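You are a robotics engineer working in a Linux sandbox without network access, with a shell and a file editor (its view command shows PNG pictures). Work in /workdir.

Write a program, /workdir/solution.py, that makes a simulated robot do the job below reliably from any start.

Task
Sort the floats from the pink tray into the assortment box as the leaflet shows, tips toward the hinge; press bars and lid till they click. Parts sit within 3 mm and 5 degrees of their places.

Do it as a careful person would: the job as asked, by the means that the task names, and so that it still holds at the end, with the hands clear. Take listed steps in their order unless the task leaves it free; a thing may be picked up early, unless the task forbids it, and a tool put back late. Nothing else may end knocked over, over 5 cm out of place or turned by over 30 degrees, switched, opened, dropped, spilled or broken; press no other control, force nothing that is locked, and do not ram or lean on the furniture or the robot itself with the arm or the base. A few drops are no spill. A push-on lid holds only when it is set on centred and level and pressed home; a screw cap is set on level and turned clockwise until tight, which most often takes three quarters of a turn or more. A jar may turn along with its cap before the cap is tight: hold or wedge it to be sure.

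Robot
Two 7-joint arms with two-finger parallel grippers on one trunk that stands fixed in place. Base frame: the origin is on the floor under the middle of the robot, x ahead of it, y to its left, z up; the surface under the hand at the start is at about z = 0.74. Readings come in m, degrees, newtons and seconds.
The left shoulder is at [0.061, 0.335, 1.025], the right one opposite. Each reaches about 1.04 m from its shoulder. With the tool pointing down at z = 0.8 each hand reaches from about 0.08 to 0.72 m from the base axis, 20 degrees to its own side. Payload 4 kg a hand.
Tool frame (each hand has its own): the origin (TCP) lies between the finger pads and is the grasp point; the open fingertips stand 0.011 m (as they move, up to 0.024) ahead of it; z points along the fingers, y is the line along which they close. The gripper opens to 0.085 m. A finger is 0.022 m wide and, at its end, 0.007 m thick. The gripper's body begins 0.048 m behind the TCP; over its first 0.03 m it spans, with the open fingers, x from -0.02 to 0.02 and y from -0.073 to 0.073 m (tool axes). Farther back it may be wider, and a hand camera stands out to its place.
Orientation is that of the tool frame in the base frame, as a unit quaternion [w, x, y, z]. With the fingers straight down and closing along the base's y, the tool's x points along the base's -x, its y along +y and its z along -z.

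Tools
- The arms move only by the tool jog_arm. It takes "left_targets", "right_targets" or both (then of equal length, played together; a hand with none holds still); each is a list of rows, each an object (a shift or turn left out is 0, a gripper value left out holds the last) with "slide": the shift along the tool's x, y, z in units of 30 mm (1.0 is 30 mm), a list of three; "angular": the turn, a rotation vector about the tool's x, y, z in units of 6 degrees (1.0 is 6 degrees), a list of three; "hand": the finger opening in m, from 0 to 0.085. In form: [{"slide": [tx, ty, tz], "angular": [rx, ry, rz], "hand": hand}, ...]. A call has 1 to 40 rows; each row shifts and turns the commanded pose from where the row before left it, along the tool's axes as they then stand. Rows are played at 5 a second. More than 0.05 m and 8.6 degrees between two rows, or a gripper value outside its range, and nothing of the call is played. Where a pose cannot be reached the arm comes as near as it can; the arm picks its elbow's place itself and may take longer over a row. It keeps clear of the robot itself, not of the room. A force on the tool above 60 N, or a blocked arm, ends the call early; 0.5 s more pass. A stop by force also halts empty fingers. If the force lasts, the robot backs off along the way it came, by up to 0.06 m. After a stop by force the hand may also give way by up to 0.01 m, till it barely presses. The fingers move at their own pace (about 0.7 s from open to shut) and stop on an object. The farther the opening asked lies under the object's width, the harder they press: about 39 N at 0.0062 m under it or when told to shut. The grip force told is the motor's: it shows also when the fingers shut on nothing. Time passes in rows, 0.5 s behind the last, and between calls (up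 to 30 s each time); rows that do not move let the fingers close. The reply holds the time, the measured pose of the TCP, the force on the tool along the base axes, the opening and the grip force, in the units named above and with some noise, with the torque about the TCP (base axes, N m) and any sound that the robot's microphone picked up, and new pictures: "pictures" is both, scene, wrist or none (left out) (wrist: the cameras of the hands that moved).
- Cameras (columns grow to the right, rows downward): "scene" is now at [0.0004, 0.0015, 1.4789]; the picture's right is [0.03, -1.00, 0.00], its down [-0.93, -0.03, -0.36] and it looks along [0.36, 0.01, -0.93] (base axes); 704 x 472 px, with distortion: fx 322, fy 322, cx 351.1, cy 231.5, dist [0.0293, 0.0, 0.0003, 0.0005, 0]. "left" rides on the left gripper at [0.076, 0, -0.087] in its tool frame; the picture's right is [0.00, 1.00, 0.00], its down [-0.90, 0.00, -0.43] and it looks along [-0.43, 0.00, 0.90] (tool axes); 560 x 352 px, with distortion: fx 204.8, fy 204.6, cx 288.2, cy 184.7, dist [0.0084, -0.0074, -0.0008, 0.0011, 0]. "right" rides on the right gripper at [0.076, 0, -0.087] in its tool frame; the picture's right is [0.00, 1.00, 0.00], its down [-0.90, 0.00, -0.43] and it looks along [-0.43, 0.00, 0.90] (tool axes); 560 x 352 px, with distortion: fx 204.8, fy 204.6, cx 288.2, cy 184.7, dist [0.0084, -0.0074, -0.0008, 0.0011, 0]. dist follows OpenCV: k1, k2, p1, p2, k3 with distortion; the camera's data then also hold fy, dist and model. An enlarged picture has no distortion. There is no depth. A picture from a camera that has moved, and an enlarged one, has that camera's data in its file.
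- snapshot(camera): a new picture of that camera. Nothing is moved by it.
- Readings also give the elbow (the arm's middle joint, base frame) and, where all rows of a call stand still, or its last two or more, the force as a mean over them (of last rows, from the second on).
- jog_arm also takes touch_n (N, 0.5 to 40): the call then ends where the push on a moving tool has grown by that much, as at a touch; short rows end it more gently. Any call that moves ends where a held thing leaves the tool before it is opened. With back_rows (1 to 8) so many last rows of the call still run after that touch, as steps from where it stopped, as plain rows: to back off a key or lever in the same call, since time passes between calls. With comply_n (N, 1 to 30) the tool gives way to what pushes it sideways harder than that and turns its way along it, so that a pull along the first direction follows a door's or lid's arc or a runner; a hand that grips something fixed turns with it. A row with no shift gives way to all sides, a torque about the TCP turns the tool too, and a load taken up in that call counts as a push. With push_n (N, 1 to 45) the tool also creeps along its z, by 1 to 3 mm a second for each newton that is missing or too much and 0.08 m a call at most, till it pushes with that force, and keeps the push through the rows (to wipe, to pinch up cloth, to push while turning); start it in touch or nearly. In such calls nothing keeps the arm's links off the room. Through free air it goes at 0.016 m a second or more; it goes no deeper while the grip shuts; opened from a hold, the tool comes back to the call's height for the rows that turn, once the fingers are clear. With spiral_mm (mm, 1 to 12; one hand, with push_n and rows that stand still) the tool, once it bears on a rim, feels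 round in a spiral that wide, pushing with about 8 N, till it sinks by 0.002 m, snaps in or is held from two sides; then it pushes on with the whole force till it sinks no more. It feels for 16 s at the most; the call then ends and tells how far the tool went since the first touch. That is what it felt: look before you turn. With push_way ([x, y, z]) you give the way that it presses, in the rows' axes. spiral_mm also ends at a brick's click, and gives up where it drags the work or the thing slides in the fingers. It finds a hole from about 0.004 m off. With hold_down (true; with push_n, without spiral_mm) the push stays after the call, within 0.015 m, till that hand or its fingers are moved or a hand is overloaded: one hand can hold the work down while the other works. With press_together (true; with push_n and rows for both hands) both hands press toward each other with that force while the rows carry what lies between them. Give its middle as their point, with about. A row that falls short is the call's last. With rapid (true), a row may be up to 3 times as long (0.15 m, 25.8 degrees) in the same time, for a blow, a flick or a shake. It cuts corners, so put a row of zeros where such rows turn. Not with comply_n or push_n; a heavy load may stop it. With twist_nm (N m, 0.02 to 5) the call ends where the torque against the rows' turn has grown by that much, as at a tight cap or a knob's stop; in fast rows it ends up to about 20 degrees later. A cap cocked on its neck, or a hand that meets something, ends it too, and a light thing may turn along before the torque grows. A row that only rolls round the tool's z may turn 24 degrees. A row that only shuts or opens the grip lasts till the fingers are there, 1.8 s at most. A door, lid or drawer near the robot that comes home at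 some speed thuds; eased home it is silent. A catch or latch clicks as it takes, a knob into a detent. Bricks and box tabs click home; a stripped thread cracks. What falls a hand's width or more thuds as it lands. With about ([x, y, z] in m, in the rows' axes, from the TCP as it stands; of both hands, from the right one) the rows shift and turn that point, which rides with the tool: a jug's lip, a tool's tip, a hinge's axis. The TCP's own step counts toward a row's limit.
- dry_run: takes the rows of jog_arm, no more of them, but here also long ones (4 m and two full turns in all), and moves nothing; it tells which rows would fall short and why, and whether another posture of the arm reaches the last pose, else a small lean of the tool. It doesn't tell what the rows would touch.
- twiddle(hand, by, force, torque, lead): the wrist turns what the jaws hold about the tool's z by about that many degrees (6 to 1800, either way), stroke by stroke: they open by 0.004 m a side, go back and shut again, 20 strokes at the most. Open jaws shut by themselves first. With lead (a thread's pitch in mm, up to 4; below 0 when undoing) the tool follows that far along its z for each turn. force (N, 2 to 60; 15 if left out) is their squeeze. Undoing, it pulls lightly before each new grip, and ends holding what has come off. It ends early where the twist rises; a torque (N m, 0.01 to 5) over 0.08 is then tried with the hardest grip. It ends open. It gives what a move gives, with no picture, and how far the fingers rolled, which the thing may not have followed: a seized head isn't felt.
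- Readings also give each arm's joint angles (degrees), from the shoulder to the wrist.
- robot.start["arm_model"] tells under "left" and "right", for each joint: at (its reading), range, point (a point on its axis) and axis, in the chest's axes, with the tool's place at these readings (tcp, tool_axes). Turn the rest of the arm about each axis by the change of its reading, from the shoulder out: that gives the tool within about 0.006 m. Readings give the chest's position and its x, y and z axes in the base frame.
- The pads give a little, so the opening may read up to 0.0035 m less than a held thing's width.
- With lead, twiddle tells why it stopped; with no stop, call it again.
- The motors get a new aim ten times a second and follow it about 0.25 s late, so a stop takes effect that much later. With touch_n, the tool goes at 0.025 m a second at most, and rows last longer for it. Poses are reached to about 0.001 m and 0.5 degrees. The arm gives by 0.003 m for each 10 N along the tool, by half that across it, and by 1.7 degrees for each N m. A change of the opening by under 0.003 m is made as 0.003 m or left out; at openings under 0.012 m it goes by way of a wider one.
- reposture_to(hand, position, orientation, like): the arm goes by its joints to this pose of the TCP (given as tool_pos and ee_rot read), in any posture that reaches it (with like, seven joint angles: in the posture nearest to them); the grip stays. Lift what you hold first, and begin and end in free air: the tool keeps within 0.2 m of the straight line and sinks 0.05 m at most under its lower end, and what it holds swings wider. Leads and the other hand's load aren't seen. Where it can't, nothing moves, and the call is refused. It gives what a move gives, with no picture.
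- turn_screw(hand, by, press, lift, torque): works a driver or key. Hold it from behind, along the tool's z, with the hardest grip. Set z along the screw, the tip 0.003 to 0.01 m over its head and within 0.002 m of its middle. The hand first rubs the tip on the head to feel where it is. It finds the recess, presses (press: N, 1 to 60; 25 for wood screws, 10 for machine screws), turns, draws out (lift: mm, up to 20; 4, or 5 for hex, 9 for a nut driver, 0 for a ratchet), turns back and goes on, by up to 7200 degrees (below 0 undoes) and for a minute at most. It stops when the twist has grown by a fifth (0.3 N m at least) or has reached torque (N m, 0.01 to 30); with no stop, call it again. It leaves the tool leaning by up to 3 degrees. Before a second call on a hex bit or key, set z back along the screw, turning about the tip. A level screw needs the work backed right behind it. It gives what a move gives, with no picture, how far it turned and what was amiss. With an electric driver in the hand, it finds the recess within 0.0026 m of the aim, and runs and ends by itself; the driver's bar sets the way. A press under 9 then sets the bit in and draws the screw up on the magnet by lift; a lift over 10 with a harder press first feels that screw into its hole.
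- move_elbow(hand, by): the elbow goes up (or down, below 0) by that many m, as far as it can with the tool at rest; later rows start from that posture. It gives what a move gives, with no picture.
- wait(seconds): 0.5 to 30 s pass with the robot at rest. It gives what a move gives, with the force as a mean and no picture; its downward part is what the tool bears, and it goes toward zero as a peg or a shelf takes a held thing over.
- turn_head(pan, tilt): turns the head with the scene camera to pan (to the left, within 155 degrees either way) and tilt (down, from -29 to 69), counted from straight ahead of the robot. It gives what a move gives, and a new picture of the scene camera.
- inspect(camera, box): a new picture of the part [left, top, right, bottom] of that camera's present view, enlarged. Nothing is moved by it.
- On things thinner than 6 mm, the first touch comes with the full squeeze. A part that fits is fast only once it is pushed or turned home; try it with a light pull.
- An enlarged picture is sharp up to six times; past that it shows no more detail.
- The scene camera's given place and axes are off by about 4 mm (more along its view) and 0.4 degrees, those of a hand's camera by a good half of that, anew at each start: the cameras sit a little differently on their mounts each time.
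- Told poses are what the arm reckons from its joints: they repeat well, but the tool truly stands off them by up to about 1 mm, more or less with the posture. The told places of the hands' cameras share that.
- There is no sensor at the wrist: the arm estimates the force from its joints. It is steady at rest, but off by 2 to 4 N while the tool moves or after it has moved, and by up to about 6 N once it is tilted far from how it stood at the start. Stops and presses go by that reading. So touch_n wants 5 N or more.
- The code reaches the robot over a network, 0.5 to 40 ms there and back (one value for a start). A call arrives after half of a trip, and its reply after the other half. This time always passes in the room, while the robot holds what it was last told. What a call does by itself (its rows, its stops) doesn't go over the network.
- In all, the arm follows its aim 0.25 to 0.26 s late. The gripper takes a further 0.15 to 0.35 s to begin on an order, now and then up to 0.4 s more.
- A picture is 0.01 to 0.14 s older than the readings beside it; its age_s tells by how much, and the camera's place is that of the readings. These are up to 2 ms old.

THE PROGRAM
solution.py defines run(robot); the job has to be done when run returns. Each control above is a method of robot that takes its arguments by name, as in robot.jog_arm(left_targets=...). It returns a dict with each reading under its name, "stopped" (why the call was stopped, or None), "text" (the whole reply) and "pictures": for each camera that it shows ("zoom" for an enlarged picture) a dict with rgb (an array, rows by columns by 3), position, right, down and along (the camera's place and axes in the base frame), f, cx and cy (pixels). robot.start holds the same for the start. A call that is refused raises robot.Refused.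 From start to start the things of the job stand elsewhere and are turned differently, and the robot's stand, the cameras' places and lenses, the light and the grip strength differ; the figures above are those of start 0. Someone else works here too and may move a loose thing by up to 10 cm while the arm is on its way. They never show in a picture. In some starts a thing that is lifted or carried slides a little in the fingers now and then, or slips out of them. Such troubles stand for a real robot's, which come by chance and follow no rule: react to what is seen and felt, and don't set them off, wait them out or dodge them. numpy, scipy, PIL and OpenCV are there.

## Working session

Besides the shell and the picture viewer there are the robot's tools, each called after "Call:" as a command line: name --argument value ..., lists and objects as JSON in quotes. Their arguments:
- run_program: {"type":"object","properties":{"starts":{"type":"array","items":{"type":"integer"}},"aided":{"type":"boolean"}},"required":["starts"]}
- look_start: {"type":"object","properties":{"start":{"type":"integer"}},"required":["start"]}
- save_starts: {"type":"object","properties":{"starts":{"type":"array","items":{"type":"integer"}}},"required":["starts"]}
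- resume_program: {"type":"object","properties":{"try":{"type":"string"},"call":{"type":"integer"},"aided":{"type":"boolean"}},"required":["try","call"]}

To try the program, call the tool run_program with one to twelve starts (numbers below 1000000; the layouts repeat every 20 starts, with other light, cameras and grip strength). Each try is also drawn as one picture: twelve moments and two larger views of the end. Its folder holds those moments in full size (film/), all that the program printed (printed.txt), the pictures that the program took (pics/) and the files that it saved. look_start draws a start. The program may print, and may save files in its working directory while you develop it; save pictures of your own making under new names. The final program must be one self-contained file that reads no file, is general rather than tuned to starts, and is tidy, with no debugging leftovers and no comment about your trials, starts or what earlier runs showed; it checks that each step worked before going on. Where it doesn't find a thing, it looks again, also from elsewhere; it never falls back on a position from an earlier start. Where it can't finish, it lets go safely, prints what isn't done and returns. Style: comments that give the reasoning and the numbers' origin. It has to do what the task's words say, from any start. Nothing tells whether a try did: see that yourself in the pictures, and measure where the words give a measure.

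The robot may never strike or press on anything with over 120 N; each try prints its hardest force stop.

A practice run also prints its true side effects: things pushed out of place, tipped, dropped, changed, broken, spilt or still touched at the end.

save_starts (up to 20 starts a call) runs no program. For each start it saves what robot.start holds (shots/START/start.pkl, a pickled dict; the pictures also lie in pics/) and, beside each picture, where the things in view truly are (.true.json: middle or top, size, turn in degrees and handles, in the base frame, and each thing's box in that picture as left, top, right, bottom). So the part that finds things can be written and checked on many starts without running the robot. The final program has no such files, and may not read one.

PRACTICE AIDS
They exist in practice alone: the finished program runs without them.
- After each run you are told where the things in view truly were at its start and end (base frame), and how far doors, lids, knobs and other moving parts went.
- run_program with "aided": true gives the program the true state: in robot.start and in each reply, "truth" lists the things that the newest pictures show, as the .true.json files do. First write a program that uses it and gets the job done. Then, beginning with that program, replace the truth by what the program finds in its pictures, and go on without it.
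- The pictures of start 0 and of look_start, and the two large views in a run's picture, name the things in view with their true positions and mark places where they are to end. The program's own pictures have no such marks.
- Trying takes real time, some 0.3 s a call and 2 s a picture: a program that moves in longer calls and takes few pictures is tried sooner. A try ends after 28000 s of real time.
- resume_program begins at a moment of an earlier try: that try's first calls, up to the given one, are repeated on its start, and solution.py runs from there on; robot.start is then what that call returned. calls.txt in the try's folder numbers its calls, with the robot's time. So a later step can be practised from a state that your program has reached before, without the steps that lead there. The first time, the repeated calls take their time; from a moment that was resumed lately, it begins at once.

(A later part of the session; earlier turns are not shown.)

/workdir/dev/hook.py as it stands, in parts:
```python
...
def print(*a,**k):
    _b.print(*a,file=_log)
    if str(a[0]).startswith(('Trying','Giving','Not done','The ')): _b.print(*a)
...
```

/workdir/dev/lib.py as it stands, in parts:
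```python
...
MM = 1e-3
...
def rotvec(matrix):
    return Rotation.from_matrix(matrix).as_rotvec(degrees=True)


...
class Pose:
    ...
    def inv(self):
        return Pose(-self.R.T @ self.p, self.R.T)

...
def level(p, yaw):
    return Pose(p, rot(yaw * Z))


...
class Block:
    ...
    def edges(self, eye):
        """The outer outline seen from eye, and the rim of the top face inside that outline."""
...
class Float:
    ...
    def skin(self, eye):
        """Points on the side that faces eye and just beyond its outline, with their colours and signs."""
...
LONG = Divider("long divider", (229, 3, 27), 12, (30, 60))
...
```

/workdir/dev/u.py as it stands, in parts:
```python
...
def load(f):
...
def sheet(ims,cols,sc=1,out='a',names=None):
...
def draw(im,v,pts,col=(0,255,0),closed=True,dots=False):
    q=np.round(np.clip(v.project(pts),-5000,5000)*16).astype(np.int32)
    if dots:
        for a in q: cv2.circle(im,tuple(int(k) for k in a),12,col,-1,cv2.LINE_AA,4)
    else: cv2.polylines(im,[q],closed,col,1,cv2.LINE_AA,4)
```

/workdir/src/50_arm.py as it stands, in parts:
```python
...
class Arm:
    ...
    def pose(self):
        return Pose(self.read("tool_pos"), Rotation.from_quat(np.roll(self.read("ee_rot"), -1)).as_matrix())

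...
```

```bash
        self.go(arm, poses[0].backed(HOVER), openings[0])
        if arm.feel(poses[0], 3 * MM):
            raise Trouble("the fingers did not go round the lid's edge")
        arm.follow(poses[1:], openings[1:])
        arm.move(arm.pose.moved(-0.012 * bench.box.R[:, 1]), MM)
        arm.move(arm.pose.backed(0.03), 0.01)
        # The latch is in the middle of the front wall; the shut lid's top is 38 mm over the floor.
        clicked, height = self.press(arm, bench.box @ level((0, -0.076, 0.038), turn), 0.016, (12, 22, 32, 45))
        if not clicked and not -3 * MM < height < MM:
            raise Trouble("the lid has not clicked shut")
        bench.lid_open = False


def run(robot):
    job = Job(robot)
    try:
        job.work()
    except Trouble as trouble:
        print(f"Giving up: {trouble}.")
    job.finish()
E
python3 - <<'E'
p='/workdir/src/50_arm.py'; s=open(p).read()
s=s.replace('''    def forward(self''','''    @property
    def clicked(self):
        return "click" in self.heard or "snap" in self.heard

    def forward(self''')
s=s.replace('''        self.held.p[1] = 0
''','''        self.held.p[1], self.heard = 0, ""
''')
open(p,'w').write(s)
E
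cat > dev/hook.py <<'E'


import pickle as _pk, sys as _sys, time as _time, builtins as _b
_n=[0]; _truth=[None]; _J=[None]; _log=open('log.txt','w',buffering=1); _t0=_time.time()
def print(*a,**k):
    _b.print(*a,file=_log)
    if str(a[0]).startswith(('Trying','Giving','Not done','The ')): _b.print(*a)
np.set_printoptions(suppress=True,precision=1,linewidth=170)
def P(p): return '(%s|%s)'%(' '.join('%.1f'%v for v in p.p/MM),' '.join('%.1f'%v for v in rotvec(p.R)))
def T(t): return '%s%s %s %.2f'%(t.part.name if t.part else 'box','' if getattr(t.part,'fallen',1) else '*',P(t.pose),t.score)
def dump(name,view,**kw):
    _n[0]+=1; name='v%03d_%s'%(_n[0],name); view.name=name
    d=dict(png=cv2.imencode('.png',view.rgb.astype(np.uint8))[1],told=(view.pose.p,view.pose.R),pose=(view.pose.p,view.pose.R),focal=view.focal,centre=view.centre,truth=_truth[0])
    if hasattr(view,'tool'): kw['tool']=view.tool
    if _J[0].bench.box: kw['box']=_J[0].bench.box
    for k,v in kw.items(): d[k]=('P',v.p,v.R) if isinstance(v,Pose) else v
    _pk.dump(d,open(name+'.pkl','wb')); print('  view',name)
_calls=[0]
class _R:
    def __init__(s,r): s.r=r; s.start=r.start; s.Refused=r.Refused
    def __getattr__(s,k):
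        def f(**a):
            _calls[0]+=1; r=getattr(s.r,k)(**a)
            if r.get('truth') and r.get('pictures'): _truth[0]=r['truth']
            if k=='inspect' and a['camera']=='scene': dump('scene',View(r['pictures']['zoom']))
            return r
        return f
_jog=Arm.jog
def _j(self,rows,**o):
    try: return _jog(self,rows,**o)
    finally:
        r=self.reply
        print('   jog#%d'%_calls[0],self.side[0],len(rows),o or '','t%.0f'%r['t'],self.pose.p/MM,'y%.0f'%self.pose.yaw,'w%.1f'%(self.width/MM),'g%.0f'%self.read('finger_force'),'F',self.read('contact_force'),(r.get('stopped') or '').replace('the force on the tool changed by as much as was asked; the commanded pose now lies on the row\'s line, as far along as the tool got','touch'),r.get('heard') or '')
Arm.jog=_j
_look=Arm.look
def _l(self,pts):
    v=_look(self,pts); dump(_sys._getframe(1).f_code.co_name,v,held=self.held if self.part else None,part=self.part and self.part.name,width=self.width); return v
Arm.look=_l
def _wrap(owner,name,after,before=None):
    f=owner[name] if isinstance(owner,dict) else getattr(owner,name)
    def g(*a,**k):
        s=before(*a) if before else None
        r=f(*a,**k)
        if after: after(r,s,*a)
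        return r
    if isinstance(owner,dict): owner[name]=g
    else: setattr(owner,name,g)
def _true(t):
    c=[q for q in _truth[0] or [] if (t.part.name if t.part else 'box') in q['name']]
    if not c: return ''
    q=min(c,key=lambda q:norm(np.array(q['centre'])-t.pose.p)); return 'err %s %.0f'%((t.pose.p-q['centre'])/MM,wrap(t.pose.yaw-q['yaw'],180))
def _fit(r,s,*a):
    c=_sys._getframe(2).f_code.co_name
    if c in('pick','measure_load'): print('  fit',c,T(r),'d',P(a[2].inv()@r.pose),_true(r))
    if c=='check_box':
        e=a[2].inv()@r.pose; x=''
        if _truth[0] and any(r.part.name in q['name'] for q in _truth[0]) and any('box' in q['name'] for q in _truth[0]):
            b=[q for q in _truth[0] if 'box' in q['name']][0]; q=min([q for q in _truth[0] if r.part.name in q['name']],key=lambda q:norm(np.array(q['centre'])-r.pose.p))
            x='true '+P((level((*b['centre'][:2],FLOOR),_J[0].bench.box.yaw)@_J[0].bench.box.inv()@a[2]).inv()@level(q['centre'],q['yaw']))
        print('   chk',r.part.name,P(e),'%.2f'%r.score,x)
_wrap(Float,'fit',_fit); _wrap(Block,'fit',_fit)
_wrap(globals(),'fit_box',lambda r,s,*a:print('  fit_box',T(r),_true(r)))
_wrap(globals(),'find_tray',lambda r,s,*a:print('  tray',r and P(r)))
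_wrap(Arm,'calibrate',lambda r,s,a:print('  calib',a.side,'%.2f'%r[0],P(MOUNT.inv()@r[1])))
_wrap(Bench,'note',lambda r,s,b,things,*a:[print('   seen','+' if any(t is q for q in r) else '-',T(t),_true(t)) for t in things if t.score>.42])
_wrap(Bench,'plan_grasp',lambda r,s,b,a,t:_sys._getframe(2).f_code.co_name=='pick' and print('  grasp',r and (P(r.tool),round(r.opening/MM),r.firm,round(r.cost,1))))
_wrap(Job,'press',lambda r,s,*a:print('  press',r[0],'%.1f'%(r[1]/MM)))
_wrap(Job,'measure_load',lambda r,s,j,a:print('  load',P(a.held),'change',P(s.inv()@a.held)),lambda j,a:a.held)
for _k in ('install','close_lid','return_tray','draw_tray','clear_tray','hand_over','shift_to_open','find_box','insert','check_box'):
    _wrap(Job,_k,None,lambda j,*a,_k=_k:print('==' if _k in('install','close_lid','return_tray') else ' -',_k,*[('%d %s'%(PLACES.index(x),x.part.name) if isinstance(x,Place) else x/MM if isinstance(x,np.ndarray) else '') for x in a],'#%d real %.0f'%(_calls[0],_time.time()-_t0)))
_init=Job.__init__
def _i(self,robot): _J[0]=self; _init(self,_R(robot))
Job.__init__=_i
E
python3 - <<'E'
p='/workdir/dev/u.py'; s=open(p).read()
s=s.replace("    v.rgb=d.pop('rgb')","    if 'png' in d: d['rgb']=cv2.imdecode(d.pop('png'),1)\n    v.rgb=d.pop('rgb')")
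open(p,'w').write(s)
E
./mk.sh dev/hook.py; python3 -c "import solution"; rm -f log.txt; cd dev; cat > t9.py <<'E'
from u import *
for f in files('007*/scene1.pkl'):
    t0=time.time(); o=[]
    for n,y in ((1,.04),(0,.38),(2,-.3)):
        patch=(load(f.replace('scene1','scene%d'%n)),np.array([.49,y,TABLE]),(.3,.29))
        o.append(([round(fit_box(patch[0],r,5).score,1) for r in spot_box(*patch)],bool(find_tray(*patch)),[(t.part.name[0]+('' if t.part.fallen else '*'),round(t.score,2)) for t in find_blocks(*patch)]))
    print(num(f),'%.1f'%(time.time()-t0),str(o).replace('np.float64',''))
E
python3 t9.py
```

```text
0 3.3 [([(4.0), (0.1), (0.0)], False, [('l', (0.88)), ('s', (0.9)), ('k', (0.96)), ('k', (1.0)), ('k', (0.89)), ('k*', (0.31)), ('k*', (0.13)), ('k', (0.24)), ('k*', (0.3)), ('k*', (0.27))]), ([(3.1), (0.0), (0.0)], True, [('k', (0.26)), ('k*', (0.24)), ('k', (0.16)), ('k*', (0.28)), ('k*', (0.17))]), ([], False, [('l', (0.85)), ('s', (0.88)), ('k', (0.95)), ('k', (0.86)), ('k', (0.96)), ('k', (1.0)), ('k', (0.22)), ('k', (0.25)), ('k*', (0.18)), ('k*', (0.29))])]
1 1.7 [([(4.0), (0.0), (0.0)], False, [('l', (0.97)), ('s', (0.91)), ('k', (0.89)), ('k', (0.95)), ('k*', (0.44))]), ([(0.0), (2.0), (0.0)], True, []), ([], False, [('l', (0.93)), ('s', (0.93)), ('k', (0.98)), ('k', (0.96)), ('k', (0.88)), ('k', (0.93))])]
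2 3.0 [([(4.0), (0.0), (0.0)], False, [('l', (0.95)), ('s', (0.93)), ('k', (0.83)), ('k', (0.96)), ('k*', (0.12)), ('k*', (0.13)), ('k*', (0.36)), ('k*', (0.44))]), ([(4.0), (0.2), (0.0)], True, [('k*', (0.13)), ('k*', (0.15)), ('k*', (0.26)), ('k', (0.23)), ('k*', (0.36)), ('k*', (0.47))]), ([], False, [('l', (0.91)), ('s', (0.92)), ('k', (0.98)), ('k', (0.82)), ('k', (0.94)), ('k', (0.99)), ('k', (0.25)), ('k*', (0.58))])]
3 3.0 [([(4.0), (2.0), (0.0)], False, [('l', (0.89)), ('s', (0.92)), ('k', (0.91)), ('k', (0.9)), ('k', (0.24)), ('k', (0.27)), ('k*', (0.31)), ('k*', (0.21)), ('k*', (0.18)), ('k*', (0.39))]), ([(2.7), (0.0), (0.0)], True, [('k', (0.25)), ('k*', (0.18)), ('k', (0.19))]), ([], False, [('l', (0.88)), ('s', (0.91)), ('k', (0.99)), ('k', (0.89)), ('k', (0.69)), ('k', (0.8)), ('k', (0.2)), ('k*', (0.31)), ('k*', (0.24)), ('k', (0.17))])]
4 1.4 [([(4.0), (0.2), (0.0)], False, [('l', (0.9)), ('s', (0.9)), ('k', (0.94))]), ([(0.0), (0.0), (0.0)], True, []), ([], False, [('l', (0.93)), ('s', (0.91)), ('k', (0.98)), ('k', (0.94)), ('k', (0.99)), ('k', (0.91))])]
7 1.3 [([(4.0), (0.0), (0.0)], False, [('l', (0.91)), ('s', (0.91)), ('k', (0.96))]), ([(0.0), (0.0)], True, []), ([], False, [('l', (0.97)), ('s', (0.91)), ('k', (0.96)), ('k', (0.93)), ('k', (0.99)), ('k', (0.95))])]
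8 2.2 [([(4.0), (0.0), (0.0)], False, [('l', (0.95)), ('s', (0.92)), ('k*', (0.17)), ('k*', (0.37))]), ([(0.0), (0.0)], True, [('k*', (0.34)), ('k*', (0.27))]), ([], False, [('l', (0.92)), ('s', (0.93)), ('k', (0.98)), ('k', (0.99)), ('k', (0.99)), ('k', (0.98)), ('k*', (0.16)), ('k*', (0.27))])]
10 2.0 [([(4.0), (0.0), (0.0)], False, [('l', (0.91)), ('s', (0.92)), ('k*', (0.37)), ('k*', (0.34))]), ([(0.0), (0.0), (0.0)], True, [('k*', (0.32))]), ([], False, [('l', (0.98)), ('s', (0.92)), ('k', (1.0)), ('k', (0.98)), ('k', (0.86)), ('k', (0.96)), ('k', (0.3)), ('k*', (0.27))])]
13 1.5 [([(4.0), (0.0), (0.0)], False, [('l', (0.94)), ('s', (0.91)), ('k', (0.97))]), ([(0.0), (0.0)], True, []), ([], False, [('l', (0.98)), ('s', (0.92)), ('k', (0.99)), ('k', (0.93)), ('k', (0.99)), ('k', (0.98)), ('k*', (0.37)), ('k*', (0.31))])]
14 3.6 [([(4.0), (0.0), (0.0)], False, [('l', (0.92)), ('s', (0.93)), ('k', (0.28)), ('k*', (0.28)), ('k*', (0.24)), ('k*', (0.43)), ('k*', (0.14)), ('k*', (0.2)), ('k*', (0.2)), ('k', (0.08))]), ([(0.0), (0.0), (0.0)], True, [('k*', (0.08)), ('k*', (0.42)), ('k*', (0.16)), ('k*', (0.25))]), ([], False, [('l', (0.88)), ('s', (0.96)), ('k', (0.84)), ('k', (1.0)), ('k', (0.77)), ('k', (0.75)), ('k', (0.2)), ('k', (0.17)), ('k*', (0.27)), ('k*', (0.36))])]
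15 1.4 [([(4.0), (0.1), (0.0)], False, [('l', (0.92)), ('s', (0.92))]), ([(0.0), (0.0), (0.0)], True, []), ([], False, [('l', (0.94)), ('s', (0.93)), ('k', (0.7)), ('k', (0.99)), ('k', (0.95)), ('k', (0.99))])]
19 2.7 [([(4.0), (0.0), (0.0)], False, [('l', (0.93)), ('s', (0.9)), ('k', (0.91)), ('k', (0.81)), ('k*', (0.4)), ('k*', (0.12))]), ([(0.0), (0.0)], True, [('k*', (0.3)), ('k*', (0.33))]), ([], False, [('l', (0.9)), ('s', (0.92)), ('k', (0.9)), ('k', (0.98)), ('k', (0.86)), ('k', (0.98)), ('k*', (0.35)), ('k*', (0.25)), ('k*', (0.42)), ('k*', (0.66))])]
```

Call:
run_program --starts '[0,2,4]' --aided true

```text
start 0: the program crashed; ended at 411 s after 361 calls; force stops 0; side effects: none; picture: runs/013_start0/film.png
truly, at the start (base frame, m): assortment box middle [0.377, 0.094, 0.757], turned -88.0 degrees; big wooden float middle [0.523, 0.282, 0.751], turned -7.0 degrees; big wooden float middle [0.523, 0.393, 0.751], turned 13.0 degrees; big wooden float middle [0.351, 0.282, 0.751], turned -169.0 degrees; big pink float middle [0.523, 0.338, 0.75], turned 170.0 degrees; big pink float middle [0.523, 0.447, 0.75], turned -7.0 degrees; big pink float middle [0.351, 0.338, 0.75], turned 7.0 degrees; big lime float middle [0.438, 0.447, 0.751], turned 177.0 degrees; big lime float middle [0.352, 0.392, 0.751], turned 178.0 degrees; big lime float middle [0.35, 0.448, 0.751], turned -16.0 degrees; big orange float middle [0.435, 0.393, 0.753], turned -3.0 degrees; big orange float middle [0.435, 0.283, 0.753], turned -13.0 degrees; big orange float middle [0.435, 0.337, 0.753], turned 14.0 degrees; long divider middle [0.422, -0.095, 0.761], turned 0.0 degrees; short divider middle [0.422, -0.135, 0.761], turned 0.0 degrees;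 keeper bar middle [0.4, -0.334, 0.746], turned -176.0 degrees
truly, at the end (base frame, m): assortment box middle [0.378, 0.097, 0.757], turned -86.0 degrees; big wooden float middle [0.523, 0.282, 0.751], turned -7.0 degrees; big wooden float middle [0.523, 0.393, 0.751], turned 13.0 degrees; big wooden float middle [0.351, 0.282, 0.751], turned -169.0 degrees; big pink float middle [0.523, 0.338, 0.75], turned 170.0 degrees; big pink float middle [0.523, 0.447, 0.75], turned -7.0 degrees; big pink float middle [0.351, 0.338, 0.75], turned 7.0 degrees; big lime float middle [0.438, 0.447, 0.751], turned 177.0 degrees; big lime float middle [0.352, 0.392, 0.751], turned 178.0 degrees; big lime float middle [0.35, 0.448, 0.751], turned -16.0 degrees; big orange float middle [0.435, 0.393, 0.753], turned -3.0 degrees; big orange float middle [0.435, 0.283, 0.753], turned -13.0 degrees; big orange float middle [0.435, 0.337, 0.753], turned 14.0 degrees; long divider middle [0.379, 0.098, 0.756], turned -86.0 degrees; short divider middle [0.422, -0.135, 0.761], turned 0.0 degrees; keeper bar middle [0.4, -0.334, 0.746], turned -176.0 degrees
Trying again: the long divider does not go down into its place.
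Trying again: the long divider does not go down into its place.
Trying again: the long divider does not go down into its place.
Trying again: the long divider does not go down into its place.
Trying again: the long divider does not go down into its place.
Trying again: the long divider does not go down into its place.
Traceback (most recent call last):
  File "solution.py", line 1413, in run
    job.work()
    ~~~~~~~~^^
  File "solution.py", line 1068, in work
    self.persist(self.install, todo[0])
    ~~~~~~~~~~~~^^^^^^^^^^^^^^^^^^^^^^^
  File "solution.py", line 1077, in persist
    return step(*arguments)
  File "solution.py", line 1459, in g
    r=f(*a,**k)
  File "solution.py", line 1293, in install
    self.check_box(place)
    ~~~~~~~~~~~~~~^^^^^^^
  File "solution.py", line 1459, in g
    r=f(*a,**k)
  File "solution.py", line 1366, in check_box
    bench.done = [other for other in bench.done if other is not place] + [place] * good
                                                                         ~~~~~~~~^~~~~~
TypeError: can't multiply sequence by non-int of type 'numpy.bool'

start 2: the program ran to its end; ended at 387 s after 347 calls; force stops 0; side effects: none; picture: runs/013_start2/film.png
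truly, at the start (base frame, m): assortment box middle [0.472, 0.11, 0.757], turned 9.0 degrees; big wooden float middle [0.573, 0.283, 0.751], turned -7.0 degrees; big wooden float middle [0.573, 0.393, 0.751], turned 13.0 degrees; big wooden float middle [0.4, 0.283, 0.751], turned -169.0 degrees; big pink float middle [0.573, 0.338, 0.75], turned 170.0 degrees; big pink float middle [0.573, 0.448, 0.75], turned -7.0 degrees; big pink float middle [0.401, 0.338, 0.75], turned 7.0 degrees; big lime float middle [0.487, 0.448, 0.751], turned 177.0 degrees; big lime float middle [0.402, 0.393, 0.751], turned 178.0 degrees; big lime float middle [0.4, 0.448, 0.751], turned -16.0 degrees; big orange float middle [0.485, 0.393, 0.753], turned -3.0 degrees; big orange float middle [0.485, 0.283, 0.753], turned -13.0 degrees; big orange float middle [0.485, 0.337, 0.753], turned 14.0 degrees; long divider middle [0.472, -0.095, 0.761], turned 0.0 degrees; short divider middle [0.472, -0.135, 0.761], turned 0.0 degrees; keeper bar middle [0.418, -0.394, 0.746], turned 83.0 degrees
truly, at the end (base frame, m): assortment box middle [0.381, 0.029, 0.757], turned 4.0 degrees; big wooden float middle [0.573, 0.283, 0.751], turned -7.0 degrees; big wooden float middle [0.573, 0.393, 0.751], turned 13.0 degrees; big wooden float middle [0.4, 0.283, 0.751], turned -169.0 degrees; big pink float middle [0.573, 0.338, 0.75], turned 170.0 degrees; big pink float middle [0.573, 0.448, 0.75], turned -7.0 degrees; big pink float middle [0.401, 0.338, 0.75], turned 7.0 degrees; big lime float middle [0.487, 0.448, 0.751], turned 177.0 degrees; big lime float middle [0.402, 0.393, 0.751], turned 178.0 degrees; big lime float middle [0.4, 0.448, 0.751], turned -16.0 degrees; big orange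 float middle [0.485, 0.393, 0.753], turned -3.0 degrees; big orange float middle [0.485, 0.283, 0.753], turned -13.0 degrees; big orange float middle [0.485, 0.337, 0.753], turned 14.0 degrees; long divider middle [0.473, -0.092, 0.761], turned -1.0 degrees; short divider middle [0.479, -0.133, 0.761], turned -1.0 degrees; keeper bar middle [0.418, -0.394, 0.746], turned 83.0 degrees
Trying again: the long divider does not go down into its place.
Trying again: the long divider does not go down into its place.
Trying again: the long divider does not go down into its place.
Trying again: the long divider does not go down into its place.
Trying again: the long divider does not go down into its place.
Trying again: the right arm does not reach [0.5 0.1 0.8].
Trying again: the right arm does not reach [0.5 0.1 1.1].
Trying again: the right arm does not reach [0.5 0.1 1.1].
Giving up: a step keeps failing.
Not done: long divider, short divider, wooden float, wooden float, wooden float, pink float, pink float, pink float, lime float, lime float, lime float, orange float, orange float, orange float, keeper bar, keeper bar, keeper bar, keeper bar, lid

start 4: the program crashed; ended at 86 s after 63 calls; force stops 0; side effects: none; picture: runs/013_start4/film.png
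truly, at the start (base frame, m): assortment box middle [0.483, 0.02, 0.757], turned -94.0 degrees; big wooden float middle [0.623, 0.232, 0.751], turned -7.0 degrees; big wooden float middle [0.623, 0.343, 0.751], turned 13.0 degrees; big wooden float middle [0.451, 0.232, 0.751], turned -169.0 degrees; big pink float middle [0.623, 0.288, 0.75], turned 170.0 degrees; big pink float middle [0.623, 0.397, 0.75], turned -7.0 degrees; big pink float middle [0.451, 0.288, 0.75], turned 7.0 degrees; big lime float middle [0.538, 0.397, 0.751], turned 177.0 degrees; big lime float middle [0.452, 0.342, 0.751], turned 178.0 degrees; big lime float middle [0.45, 0.398, 0.751], turned -16.0 degrees; big orange float middle [0.546, 0.341, 0.753], turned -26.0 degrees; big orange float middle [0.535, 0.233, 0.753], turned -13.0 degrees; big orange float middle [0.535, 0.287, 0.753], turned 14.0 degrees; long divider middle [0.522, -0.145, 0.761], turned 0.0 degrees; short divider middle [0.522, -0.185, 0.761], turned 0.0 degrees; keeper bar middle [0.424, -0.3, 0.754], turned -94.0 degrees
truly, at the end (base frame, m): assortment box middle [0.483, 0.02, 0.757], turned -94.0 degrees; big wooden float middle [0.623, 0.232, 0.751], turned -7.0 degrees; big wooden float middle [0.623, 0.343, 0.751], turned 13.0 degrees; big wooden float middle [0.451, 0.232, 0.751], turned -169.0 degrees; big pink float middle [0.623, 0.288, 0.75], turned 170.0 degrees; big pink float middle [0.623, 0.397, 0.75], turned -7.0 degrees; big pink float middle [0.451, 0.288, 0.75], turned 7.0 degrees; big lime float middle [0.538, 0.397, 0.751], turned 177.0 degrees; big lime float middle [0.452, 0.342, 0.751], turned 178.0 degrees; big lime float middle [0.45, 0.398, 0.751], turned -16.0 degrees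; big orange float middle [0.546, 0.341, 0.753], turned -26.0 degrees; big orange float middle [0.535, 0.233, 0.753], turned -13.0 degrees; big orange float middle [0.535, 0.287, 0.753], turned 14.0 degrees; long divider middle [0.522, -0.145, 0.761], turned 0.0 degrees; short divider middle [0.522, -0.185, 0.761], turned 0.0 degrees; keeper bar middle [0.424, -0.3, 0.754], turned -94.0 degrees
Trying again: no loose long divider is to be seen.
Traceback (most recent call last):
  File "solution.py", line 1413, in run
    job.work()
    ~~~~~~~~^^
  File "solution.py", line 1068, in work
    self.persist(self.install, todo[0])
    ~~~~~~~~~~~~^^^^^^^^^^^^^^^^^^^^^^^
  File "solution.py", line 1077, in persist
    return step(*arguments)
  File "solution.py", line 1459, in g
    r=f(*a,**k)
  File "solution.py", line 1270, in install
    self.check_box(place)
    ~~~~~~~~~~~~~~^^^^^^^
  File "solution.py", line 1459, in g
    r=f(*a,**k)
  File "solution.py", line 1366, in check_box
    bench.done = [other for other in bench.done if other is not place] + [place] * good
                                                                         ~~~~~~~~^~~~~~
TypeError: can't multiply sequence by non-int of type 'numpy.bool'
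```

```bash
cd /workdir; wc -l solution.py; grep -v "seen -" runs/013_start0/log.txt | sed -n '1,110p' | cut -c1-170; echo; grep -v "jog#" runs/013_start4/log.txt | sed -n '28,45p' | cut -c1-170
```

```text
1489 solution.py
   jog#1 l 40  t9 [ 332.5  459.8 1081.2] y-113 w85.3 g0 F [-0.5  1.6 -0.1]  
   jog#2 l 3  t10 [ 330.1  459.8 1079.8] y-120 w85.3 g0 F [-0.9  2.  -1.3]  
   jog#3 l 1  t10 [ 330.2  459.8 1079.7] y-120 w85.3 g0 F [-0.8  2.1 -1.1]  
  view v001_calibrate
  calib left 1.00 (0.0 0.1 2.0|-0.0 -0.2 -0.1)
   jog#5 r 14  t14 [ 329.5 -460.5 1080.9] y120 w85.3 g0 F [1.7 0.7 0. ]  
   jog#6 r 1  t14 [ 330.6 -459.3 1079.7] y120 w85.3 g0 F [ 0.2  0.8 -0.3]  
  view v002_calibrate
  calib right 1.00 (0.5 -1.4 -1.4|0.1 0.0 -0.4)
 - find_box #7 real 10
  view v003_scene
  view v004_scene
  view v005_scene
  fit_box box (372.7 93.4 742.8|0.0 0.0 -88.3) 4.00 err [ -4.3  -0.6 -14.2] -0
  fit_box box (371.9 75.9 742.8|0.0 0.0 -88.3) 0.26 err [ -5.1 -18.1 -14.2] -0
  fit_box box (370.9 110.7 742.8|0.0 0.0 -88.3) 0.00 err [ -6.1  16.7 -14.2] -0
  fit_box box (372.4 93.2 742.8|0.0 0.0 -88.4) 2.22 err [ -4.6  -0.8 -14.2] -0
  fit_box box (412.4 391.9 742.8|-0.0 -0.0 -129.9) 0.00 err [ 35.4 297.9 -14.2] -42
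  fit_box box (691.7 569.3 742.8|0.0 0.0 162.6) 0.00 err [314.7 475.3 -14.2] 71
   jog#12 r 17  t20 [421.3  94.8 872.5] y-178 w85.3 g0 F [ 1.3 -1.  -0.8]  
   jog#13 r 1  t21 [422.4  94.9 872.4] y-178 w85.3 g0 F [ 0.3  0.3 -0.7]  
  view v006_view_box
  fit_box box (372.1 94.0 742.8|0.0 0.0 -88.0) 0.00 err [ -4.9  -0.  -14.2] 0
  fit_box box (378.4 94.2 742.8|0.0 0.0 -88.1) 4.00 err [  1.4   0.2 -14.2] -0
  fit_box box (378.8 80.5 742.8|0.0 0.0 -88.0) 0.47 err [  1.8 -13.5 -14.2] -0
  fit_box box (377.7 116.8 742.8|0.0 0.0 -88.0) 0.00 err [  0.7  22.8 -14.2] 0
  tray None
   seen + long divider (423.4 -95.3 757.3|1.4 -5.1 179.6) 0.89 err [ 1.4 -0.3 -3.7] -0
   seen + short divider (423.6 -135.6 755.9|2.2 -3.4 179.6) 0.88 err [ 1.6 -0.6 -5.1] -0
   seen + keeper bar (486.8 -194.4 749.8|-0.3 0.2 -0.3) 0.83 err [ 86.8 139.6   3.8] -4
   seen + keeper bar (486.4 -244.2 750.2|-0.5 0.1 -0.3) 0.96 err [86.4 89.8  4.2] -4
   seen + keeper bar (296.8 -209.6 753.3|0.5 -0.1 140.8) 1.00 err [-103.2  124.4    7.3] -43
  tray (440.6 365.0 755.0|0.0 0.0 -0.2)
  tray None
   seen + long divider (423.1 -95.3 758.2|1.2 -5.0 179.6) 0.89 err [ 1.1 -0.3 -2.8] -0
   seen + short divider (423.4 -135.7 756.1|2.5 -3.4 179.6) 0.88 err [ 1.4 -0.7 -4.9] -0
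   seen + keeper bar (395.7 -330.2 748.6|-0.8 1.1 3.1) 0.92 err [-4.3  3.8  2.6] -1
   seen + keeper bar (486.1 -194.2 750.9|-0.3 0.3 -0.4) 0.82 err [ 86.1 139.8   4.9] -4
   seen + keeper bar (486.3 -244.2 750.2|-0.4 0.0 -0.4) 0.94 err [86.3 89.8  4.2] -4
   seen + keeper bar (296.7 -209.5 753.7|0.4 -0.1 140.8) 1.00 err [-103.3  124.5    7.7] -43
== install 0 long divider #14 real 21
   jog#15 r 8  t26 [ 467.5 -120.5  954. ] y180 w85.3 g0 F [ 1.3  0.8 -0.8]  
   jog#16 r 1  t27 [ 467.5 -120.4  952.7] y180 w85.3 g0 F [0.8 0.1 0. ]  
  view v007_peer
   seen + long divider (424.4 -93.7 757.8|-2.8 -2.7 179.7) 0.89 err [ 2.4  1.3 -3.2] -0
   seen + short divider (423.0 -135.7 761.5|-0.6 -2.5 180.0) 0.97 err [ 1.  -0.7  0.5] -0
   seen + keeper bar (489.0 -246.3 751.5|-0.5 -2.3 0.9) 0.95 err [89.  87.7  5.5] -3
   seen + keeper bar (491.0 -196.2 749.8|-0.2 1.4 -0.4) 0.79 err [ 91.  137.8   3.8] -4
  grasp ('(30.0 0.0 25.5|180.0 0.0 0.0)', 15, True, 0.0)
   jog#18 r 6  t29 [392.9 -95.8 817.7] y180 w15.6 g0 F [ 1.2 -0.4 -1.4]  
   jog#19 r 1  t30 [392.9 -94.8 816.7] y180 w15.6 g0 F [ 0.7  0.  -0.5]  
  view v008_pick
  fit pick long divider (422.1 -94.4 766.2|-2.8 4.1 -179.8) 0.80 d (2.0 0.5 8.5|-0.9 -3.5 0.3) err [0.1 0.6 5.2] 0
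  fit pick long divider (422.1 -94.4 766.2|-2.8 4.1 -179.7) 0.81 d (0.0 -0.0 0.0|0.0 -0.0 0.0) err [0.1 0.6 5.2] 0
   jog#21 r 9 {'touch_n': 6} t32 [392.4 -96.1 793.2] y-180 w15.6 g0 F [0.6 1.  0.8]  
   jog#22 r 1  t34 [392.4 -96.1 793.1] y-179 w3.1 g34 F [0.8 0.7 0.4]  
   jog#23 r 1  t34 [392.4 -96.1 793.1] y-179 w3.1 g34 F [1.  0.6 0.4]  
   jog#24 r 5  t36 [392.5 -96.3 827.9] y-179 w2.7 g34 F [ 1.4 -0.2 -2.5]  
 - insert  0 long divider #24 real 34
   jog#25 r 1  t37 [392.6 -96.3 830.1] y-179 w2.7 g34 F [ 1.   0.5 -2.4]  
   jog#26 r 15  t40 [378.9 124.3 829.4] y92 w2.7 g33 F [ 0.4  0.1 -0.5]  
   jog#27 r 1  t41 [377.  124.9 828.5] y92 w2.7 g34 F [0.3 0.3 0. ]  
  view v009_insert
  fit_box box (377.9 94.7 742.8|0.0 0.0 -88.1) 2.18 err [  0.9   0.7 -14.2] -0
  view v010_measure_load
  fit measure_load long divider (378.3 93.9 802.4|-0.1 -0.2 92.3) 0.52 d (-0.6 -0.0 -0.0|0.0 0.1 0.4) err [ 0.3 -0.1  4.4] 0
  load (-31.1 0.0 28.3|179.1 -0.1 -15.4) change (-0.8 0.0 -2.1|-0.0 -9.5 0.4)
   jog#30 r 2  t42 [376.6 130.6 826. ] y92 w2.7 g34 F [ 0.9 -0.8 -1.8]  
   jog#31 r 3 {'touch_n': 6} t43 [376.9 129.7 814.8] y92 w2.7 g34 F [0.5 0.3 0.7]  
   jog#32 r 19 {'touch_n': 6} t46 [377.1 130.5 803.2] y92 w2.7 g34 F [ 0.3 -0.3  1.4] stopped in row 9 (right hand): touch 
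   jog#33 r 1  t46 [376.9 130.5 804.2] y92 w2.7 g34 F [-0.1  0.7  0.5]  
   jog#34 r 3  t47 [377.1 130.5 825.5] y92 w2.7 g34 F [ 0.5 -0.9 -0.8]  
   jog#35 r 2  t48 [376.6 137.4 866.4] y92 w2.7 g34 F [ 1.1  0.1 -0.4]  
   jog#36 r 4  t50 [377.1 130.5 824.7] y92 w2.7 g33 F [ 0.9  0.  -0.4]  
   jog#37 r 1  t50 [377.1 130.4 825.7] y92 w2.7 g34 F [ 0.9  0.2 -0.6]  
  view v011_insert
  fit_box box (378.3 95.3 742.8|0.0 0.0 -88.1) 3.00 err [  1.3   1.3 -14.2] -0
  view v012_measure_load
  fit measure_load long divider (378.2 95.0 803.1|0.0 0.1 91.9) 0.57 d (0.0 -0.2 -0.0|0.0 0.0 0.1) err [1.2 1.  3.1] -0
  load (-31.0 0.2 28.3|179.1 -0.3 -15.4) change (0.0 -0.2 -0.0|0.0 0.0 0.1)
   jog#40 r 1  t51 [376.  130.4 825.7] y92 w2.7 g34 F [ 1.   0.1 -0.6]  
   jog#41 r 3 {'touch_n': 6} t52 [375.8 130.  814.6] y92 w2.7 g34 F [ 0.8 -0.2  1.3]  
   jog#42 r 19 {'touch_n': 6} t55 [376.4 131.1 802.7] y92 w2.7 g34 F [ 0.7 -0.7  0.4] stopped in row 10 (right hand): touch 
   jog#43 r 1  t56 [376.2 131.1 802.8] y92 w2.7 g34 F [ 1.2 -1.   0.3]  
   jog#44 r 3  t57 [376.  131.2 826.2] y92 w2.7 g34 F [ 1.   0.2 -1.5]  
   jog#45 r 2  t58 [375.8 137.9 866.2] y92 w2.7 g34 F [ 0.5  0.6 -0.9]  
   jog#46 r 4  t59 [377.1 131.4 825.2] y92 w2.7 g33 F [ 0.8 -0.4 -0.1]  
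   jog#47 r 1  t60 [377.1 130.  825.1] y92 w2.7 g34 F [ 1.5  0.6 -0.2]  
  view v013_insert
  fit_box box (377.7 97.7 742.8|0.0 0.0 -88.1) 3.00 err [  0.7   0.7 -14.2] -0
  view v014_measure_load
  fit measure_load long divider (378.2 94.6 802.4|0.2 0.0 91.9) 0.50 d (-0.0 0.0 -0.0|-0.0 0.0 -0.0) err [0.2 0.6 2.4] -0
  load (-31.1 0.2 28.3|179.1 -0.2 -15.3) change (-0.0 0.0 -0.0|-0.0 0.0 -0.0)
   jog#50 r 1  t61 [376.6 131.9 826. ] y92 w2.7 g34 F [ 1.4  0.3 -0.1]  
   jog#51 r 3 {'touch_n': 6} t62 [377.1 132.1 814.8] y92 w2.7 g34 F [-0.2 -0.2  0.3]  
   jog#52 r 19 {'touch_n': 6} t64 [376.9 132.5 802.1] y92 w2.7 g34 F [ 1.1  0.3 -0.1] stopped in row 10 (right hand): touch 
   jog#53 r 1  t65 [376.6 132.6 802.1] y92 w2.7 g34 F [ 1.   0.1 -0.1]  
   jog#54 r 3  t66 [376.2 132.4 826.1] y92 w2.7 g33 F [ 1.  -0.7 -0.9]  
   jog#55 r 2  t68 [376.9 138.6 866.3] y92 w2.7 g34 F [ 0.2  0.5 -0.4]  
   jog#56 r 4  t69 [376.3 134.  825.1] y92 w2.7 g34 F [1.2 0.2 0.7]  
   jog#57 r 1  t70 [376.  132.5 825.2] y92 w2.7 g34 F [1.  0.6 0.9]  
  view v015_insert
  fit_box box (377.4 98.7 742.8|0.0 0.0 -88.0) 3.00 err [  1.4   0.7 -14.2] 0
  view v016_measure_load
  fit measure_load long divider (376.9 97.1 802.5|0.2 0.2 91.6) 0.55 d (0.0 -0.0 -0.0|0.0 0.0 -0.0) err [0.9 1.1 2.5] -0
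  load (-31.0 0.2 28.3|179.1 -0.2 -15.3) change (0.0 -0.0 -0.0|0.0 0.0 -0.0)
   jog#60 r 1  t70 [376.1 135.9 826. ] y92 w2.7 g33 F [ 1.  -0.6 -1. ]  
   jog#61 r 3 {'touch_n': 6} t72 [375.8 134.7 814.9] y92 w2.7 g34 F [ 0.1 -1.   2. ]  
   jog#62 r 19 {'touch_n': 6} t74 [376.8 135.5 807.7] y92 w2.7 g34 F [-0.8  0.4  0. ] stopped in row 7 (right hand): touch 
   jog#63 r 1  t74 [376.4 135.6 808.4] y92 w2.7 g34 F [ 0.   0.3 -0.4]  

   seen + keeper bar (594.7 -246.7 750.8|-0.2 -0.7 0.6) 0.93 err [170.7  53.3  -3.2] -85
   seen + keeper bar (594.5 -296.8 751.2|0.8 -0.1 -179.5) 0.95 err [170.5   3.2  -2.8] -85
   seen + keeper bar (432.0 -304.1 748.5|-1.5 1.1 85.2) 0.87 err [ 8.  -4.1 -5.5] -1
== install 0 long divider #14 real 18
  view v007_peer
   seen + short divider (521.8 -185.4 760.9|0.7 2.2 -180.0) 0.97 err [-0.2 -0.4 -0.1] 0
   seen + keeper bar (588.2 -296.5 750.4|-0.5 -3.0 1.2) 0.96 err [164.2   3.5  -3.6] -85
   seen + keeper bar (588.8 -246.2 748.4|-0.1 -5.4 1.3) 0.94 err [164.8  53.8  -5.6] -85
  view v008_scene
  view v009_scene
  view v010_scene
   seen + long divider (529.6 -147.4 758.0|0.4 3.4 -179.5) 0.90 err [ 7.6 -2.4 -3. ] 0
   seen + short divider (530.9 -188.4 755.9|-0.1 2.1 -179.5) 0.94 err [ 8.9 -3.4 -5.1] 0
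   seen + keeper bar (594.0 -246.4 751.4|-0.2 -0.7 0.6) 0.94 err [170.   53.6  -2.6] -85
   seen + long divider (530.0 -147.5 757.9|0.8 3.5 -179.4) 0.93 err [ 8.  -2.5 -3.1] 1
   seen + short divider (530.1 -188.0 757.5|-0.2 1.9 -179.5) 0.95 err [ 8.1 -3.  -3.5] 0
   seen + keeper bar (600.5 -360.4 751.2|2.8 -5.9 47.7) 0.97 err [176.5 -60.4  -2.8] -38
   seen + keeper bar (594.2 -246.5 751.5|-0.2 -0.6 0.5) 0.91 err [170.2  53.5  -2.5] -85
```

```bash
cd /workdir; wc -l src/*; cd dev; cat >> u.py <<'E'
def big(v,s):
    import copy; w=copy.copy(v); w.focal=v.focal*s; w.centre=(v.centre+.5)*s-.5
    return cv2.resize(v.rgb.astype(np.uint8),None,fx=s,fy=s,interpolation=cv2.INTER_CUBIC),w
def L(run,n): return load(glob.glob('/workdir/runs/%s/v%03d_*.pkl'%(run,n))[0])
def P(p): return '(%s|%s)'%(' '.join('%.1f'%v for v in p.p/MM),' '.join('%.1f'%v for v in rotvec(p.R)))
def show(v,things,s=1.5):
    im,w=big(v,s)
    for (part,pose,*_),col in zip(things,[(0,255,0),(255,255,0),(0,255,255)]*20):
        if isinstance(part,Block):
            for e in part.edges(pose.inv()(v.pose.p))[0]: draw(im,w,pose(e.points),col,dots=True)
        else:
            p,n,sg=part.skin(pose.inv()(v.pose.p)); draw(im,w,pose(p[sg==-1]),col,dots=True)
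    return im
E
cat > t9.py <<'E'
from u import *
ims=[]
for r,n in (('013_start0',7),('013_start0',8),('013_start0',10),('013_start4',7)):
    v=L(r,n); t=[t for t in v.truth if 'long' in t['name']][0]; p=level(t['centre'],t['yaw']); print(t['centre'],t['yaw'])
    ims.append(show(v,[(LONG,p)]))
sheet(ims,2)
E
python3 t9.py
```

```text
   81 src/10_geometry.py
   48 src/20_view.py
  123 src/30_fit.py
   59 src/35_colour.py
  213 src/40_parts.py
   83 src/45_box.py
  182 src/50_arm.py
  113 src/55_grasp.py
  514 src/60_job.py
 1416 total
[0.422, -0.095, 0.761] 0.0
[0.422, -0.095, 0.761] 0.0
[0.378, 0.094, 0.798] -88.0
[0.522, -0.145, 0.761] 0.0
```

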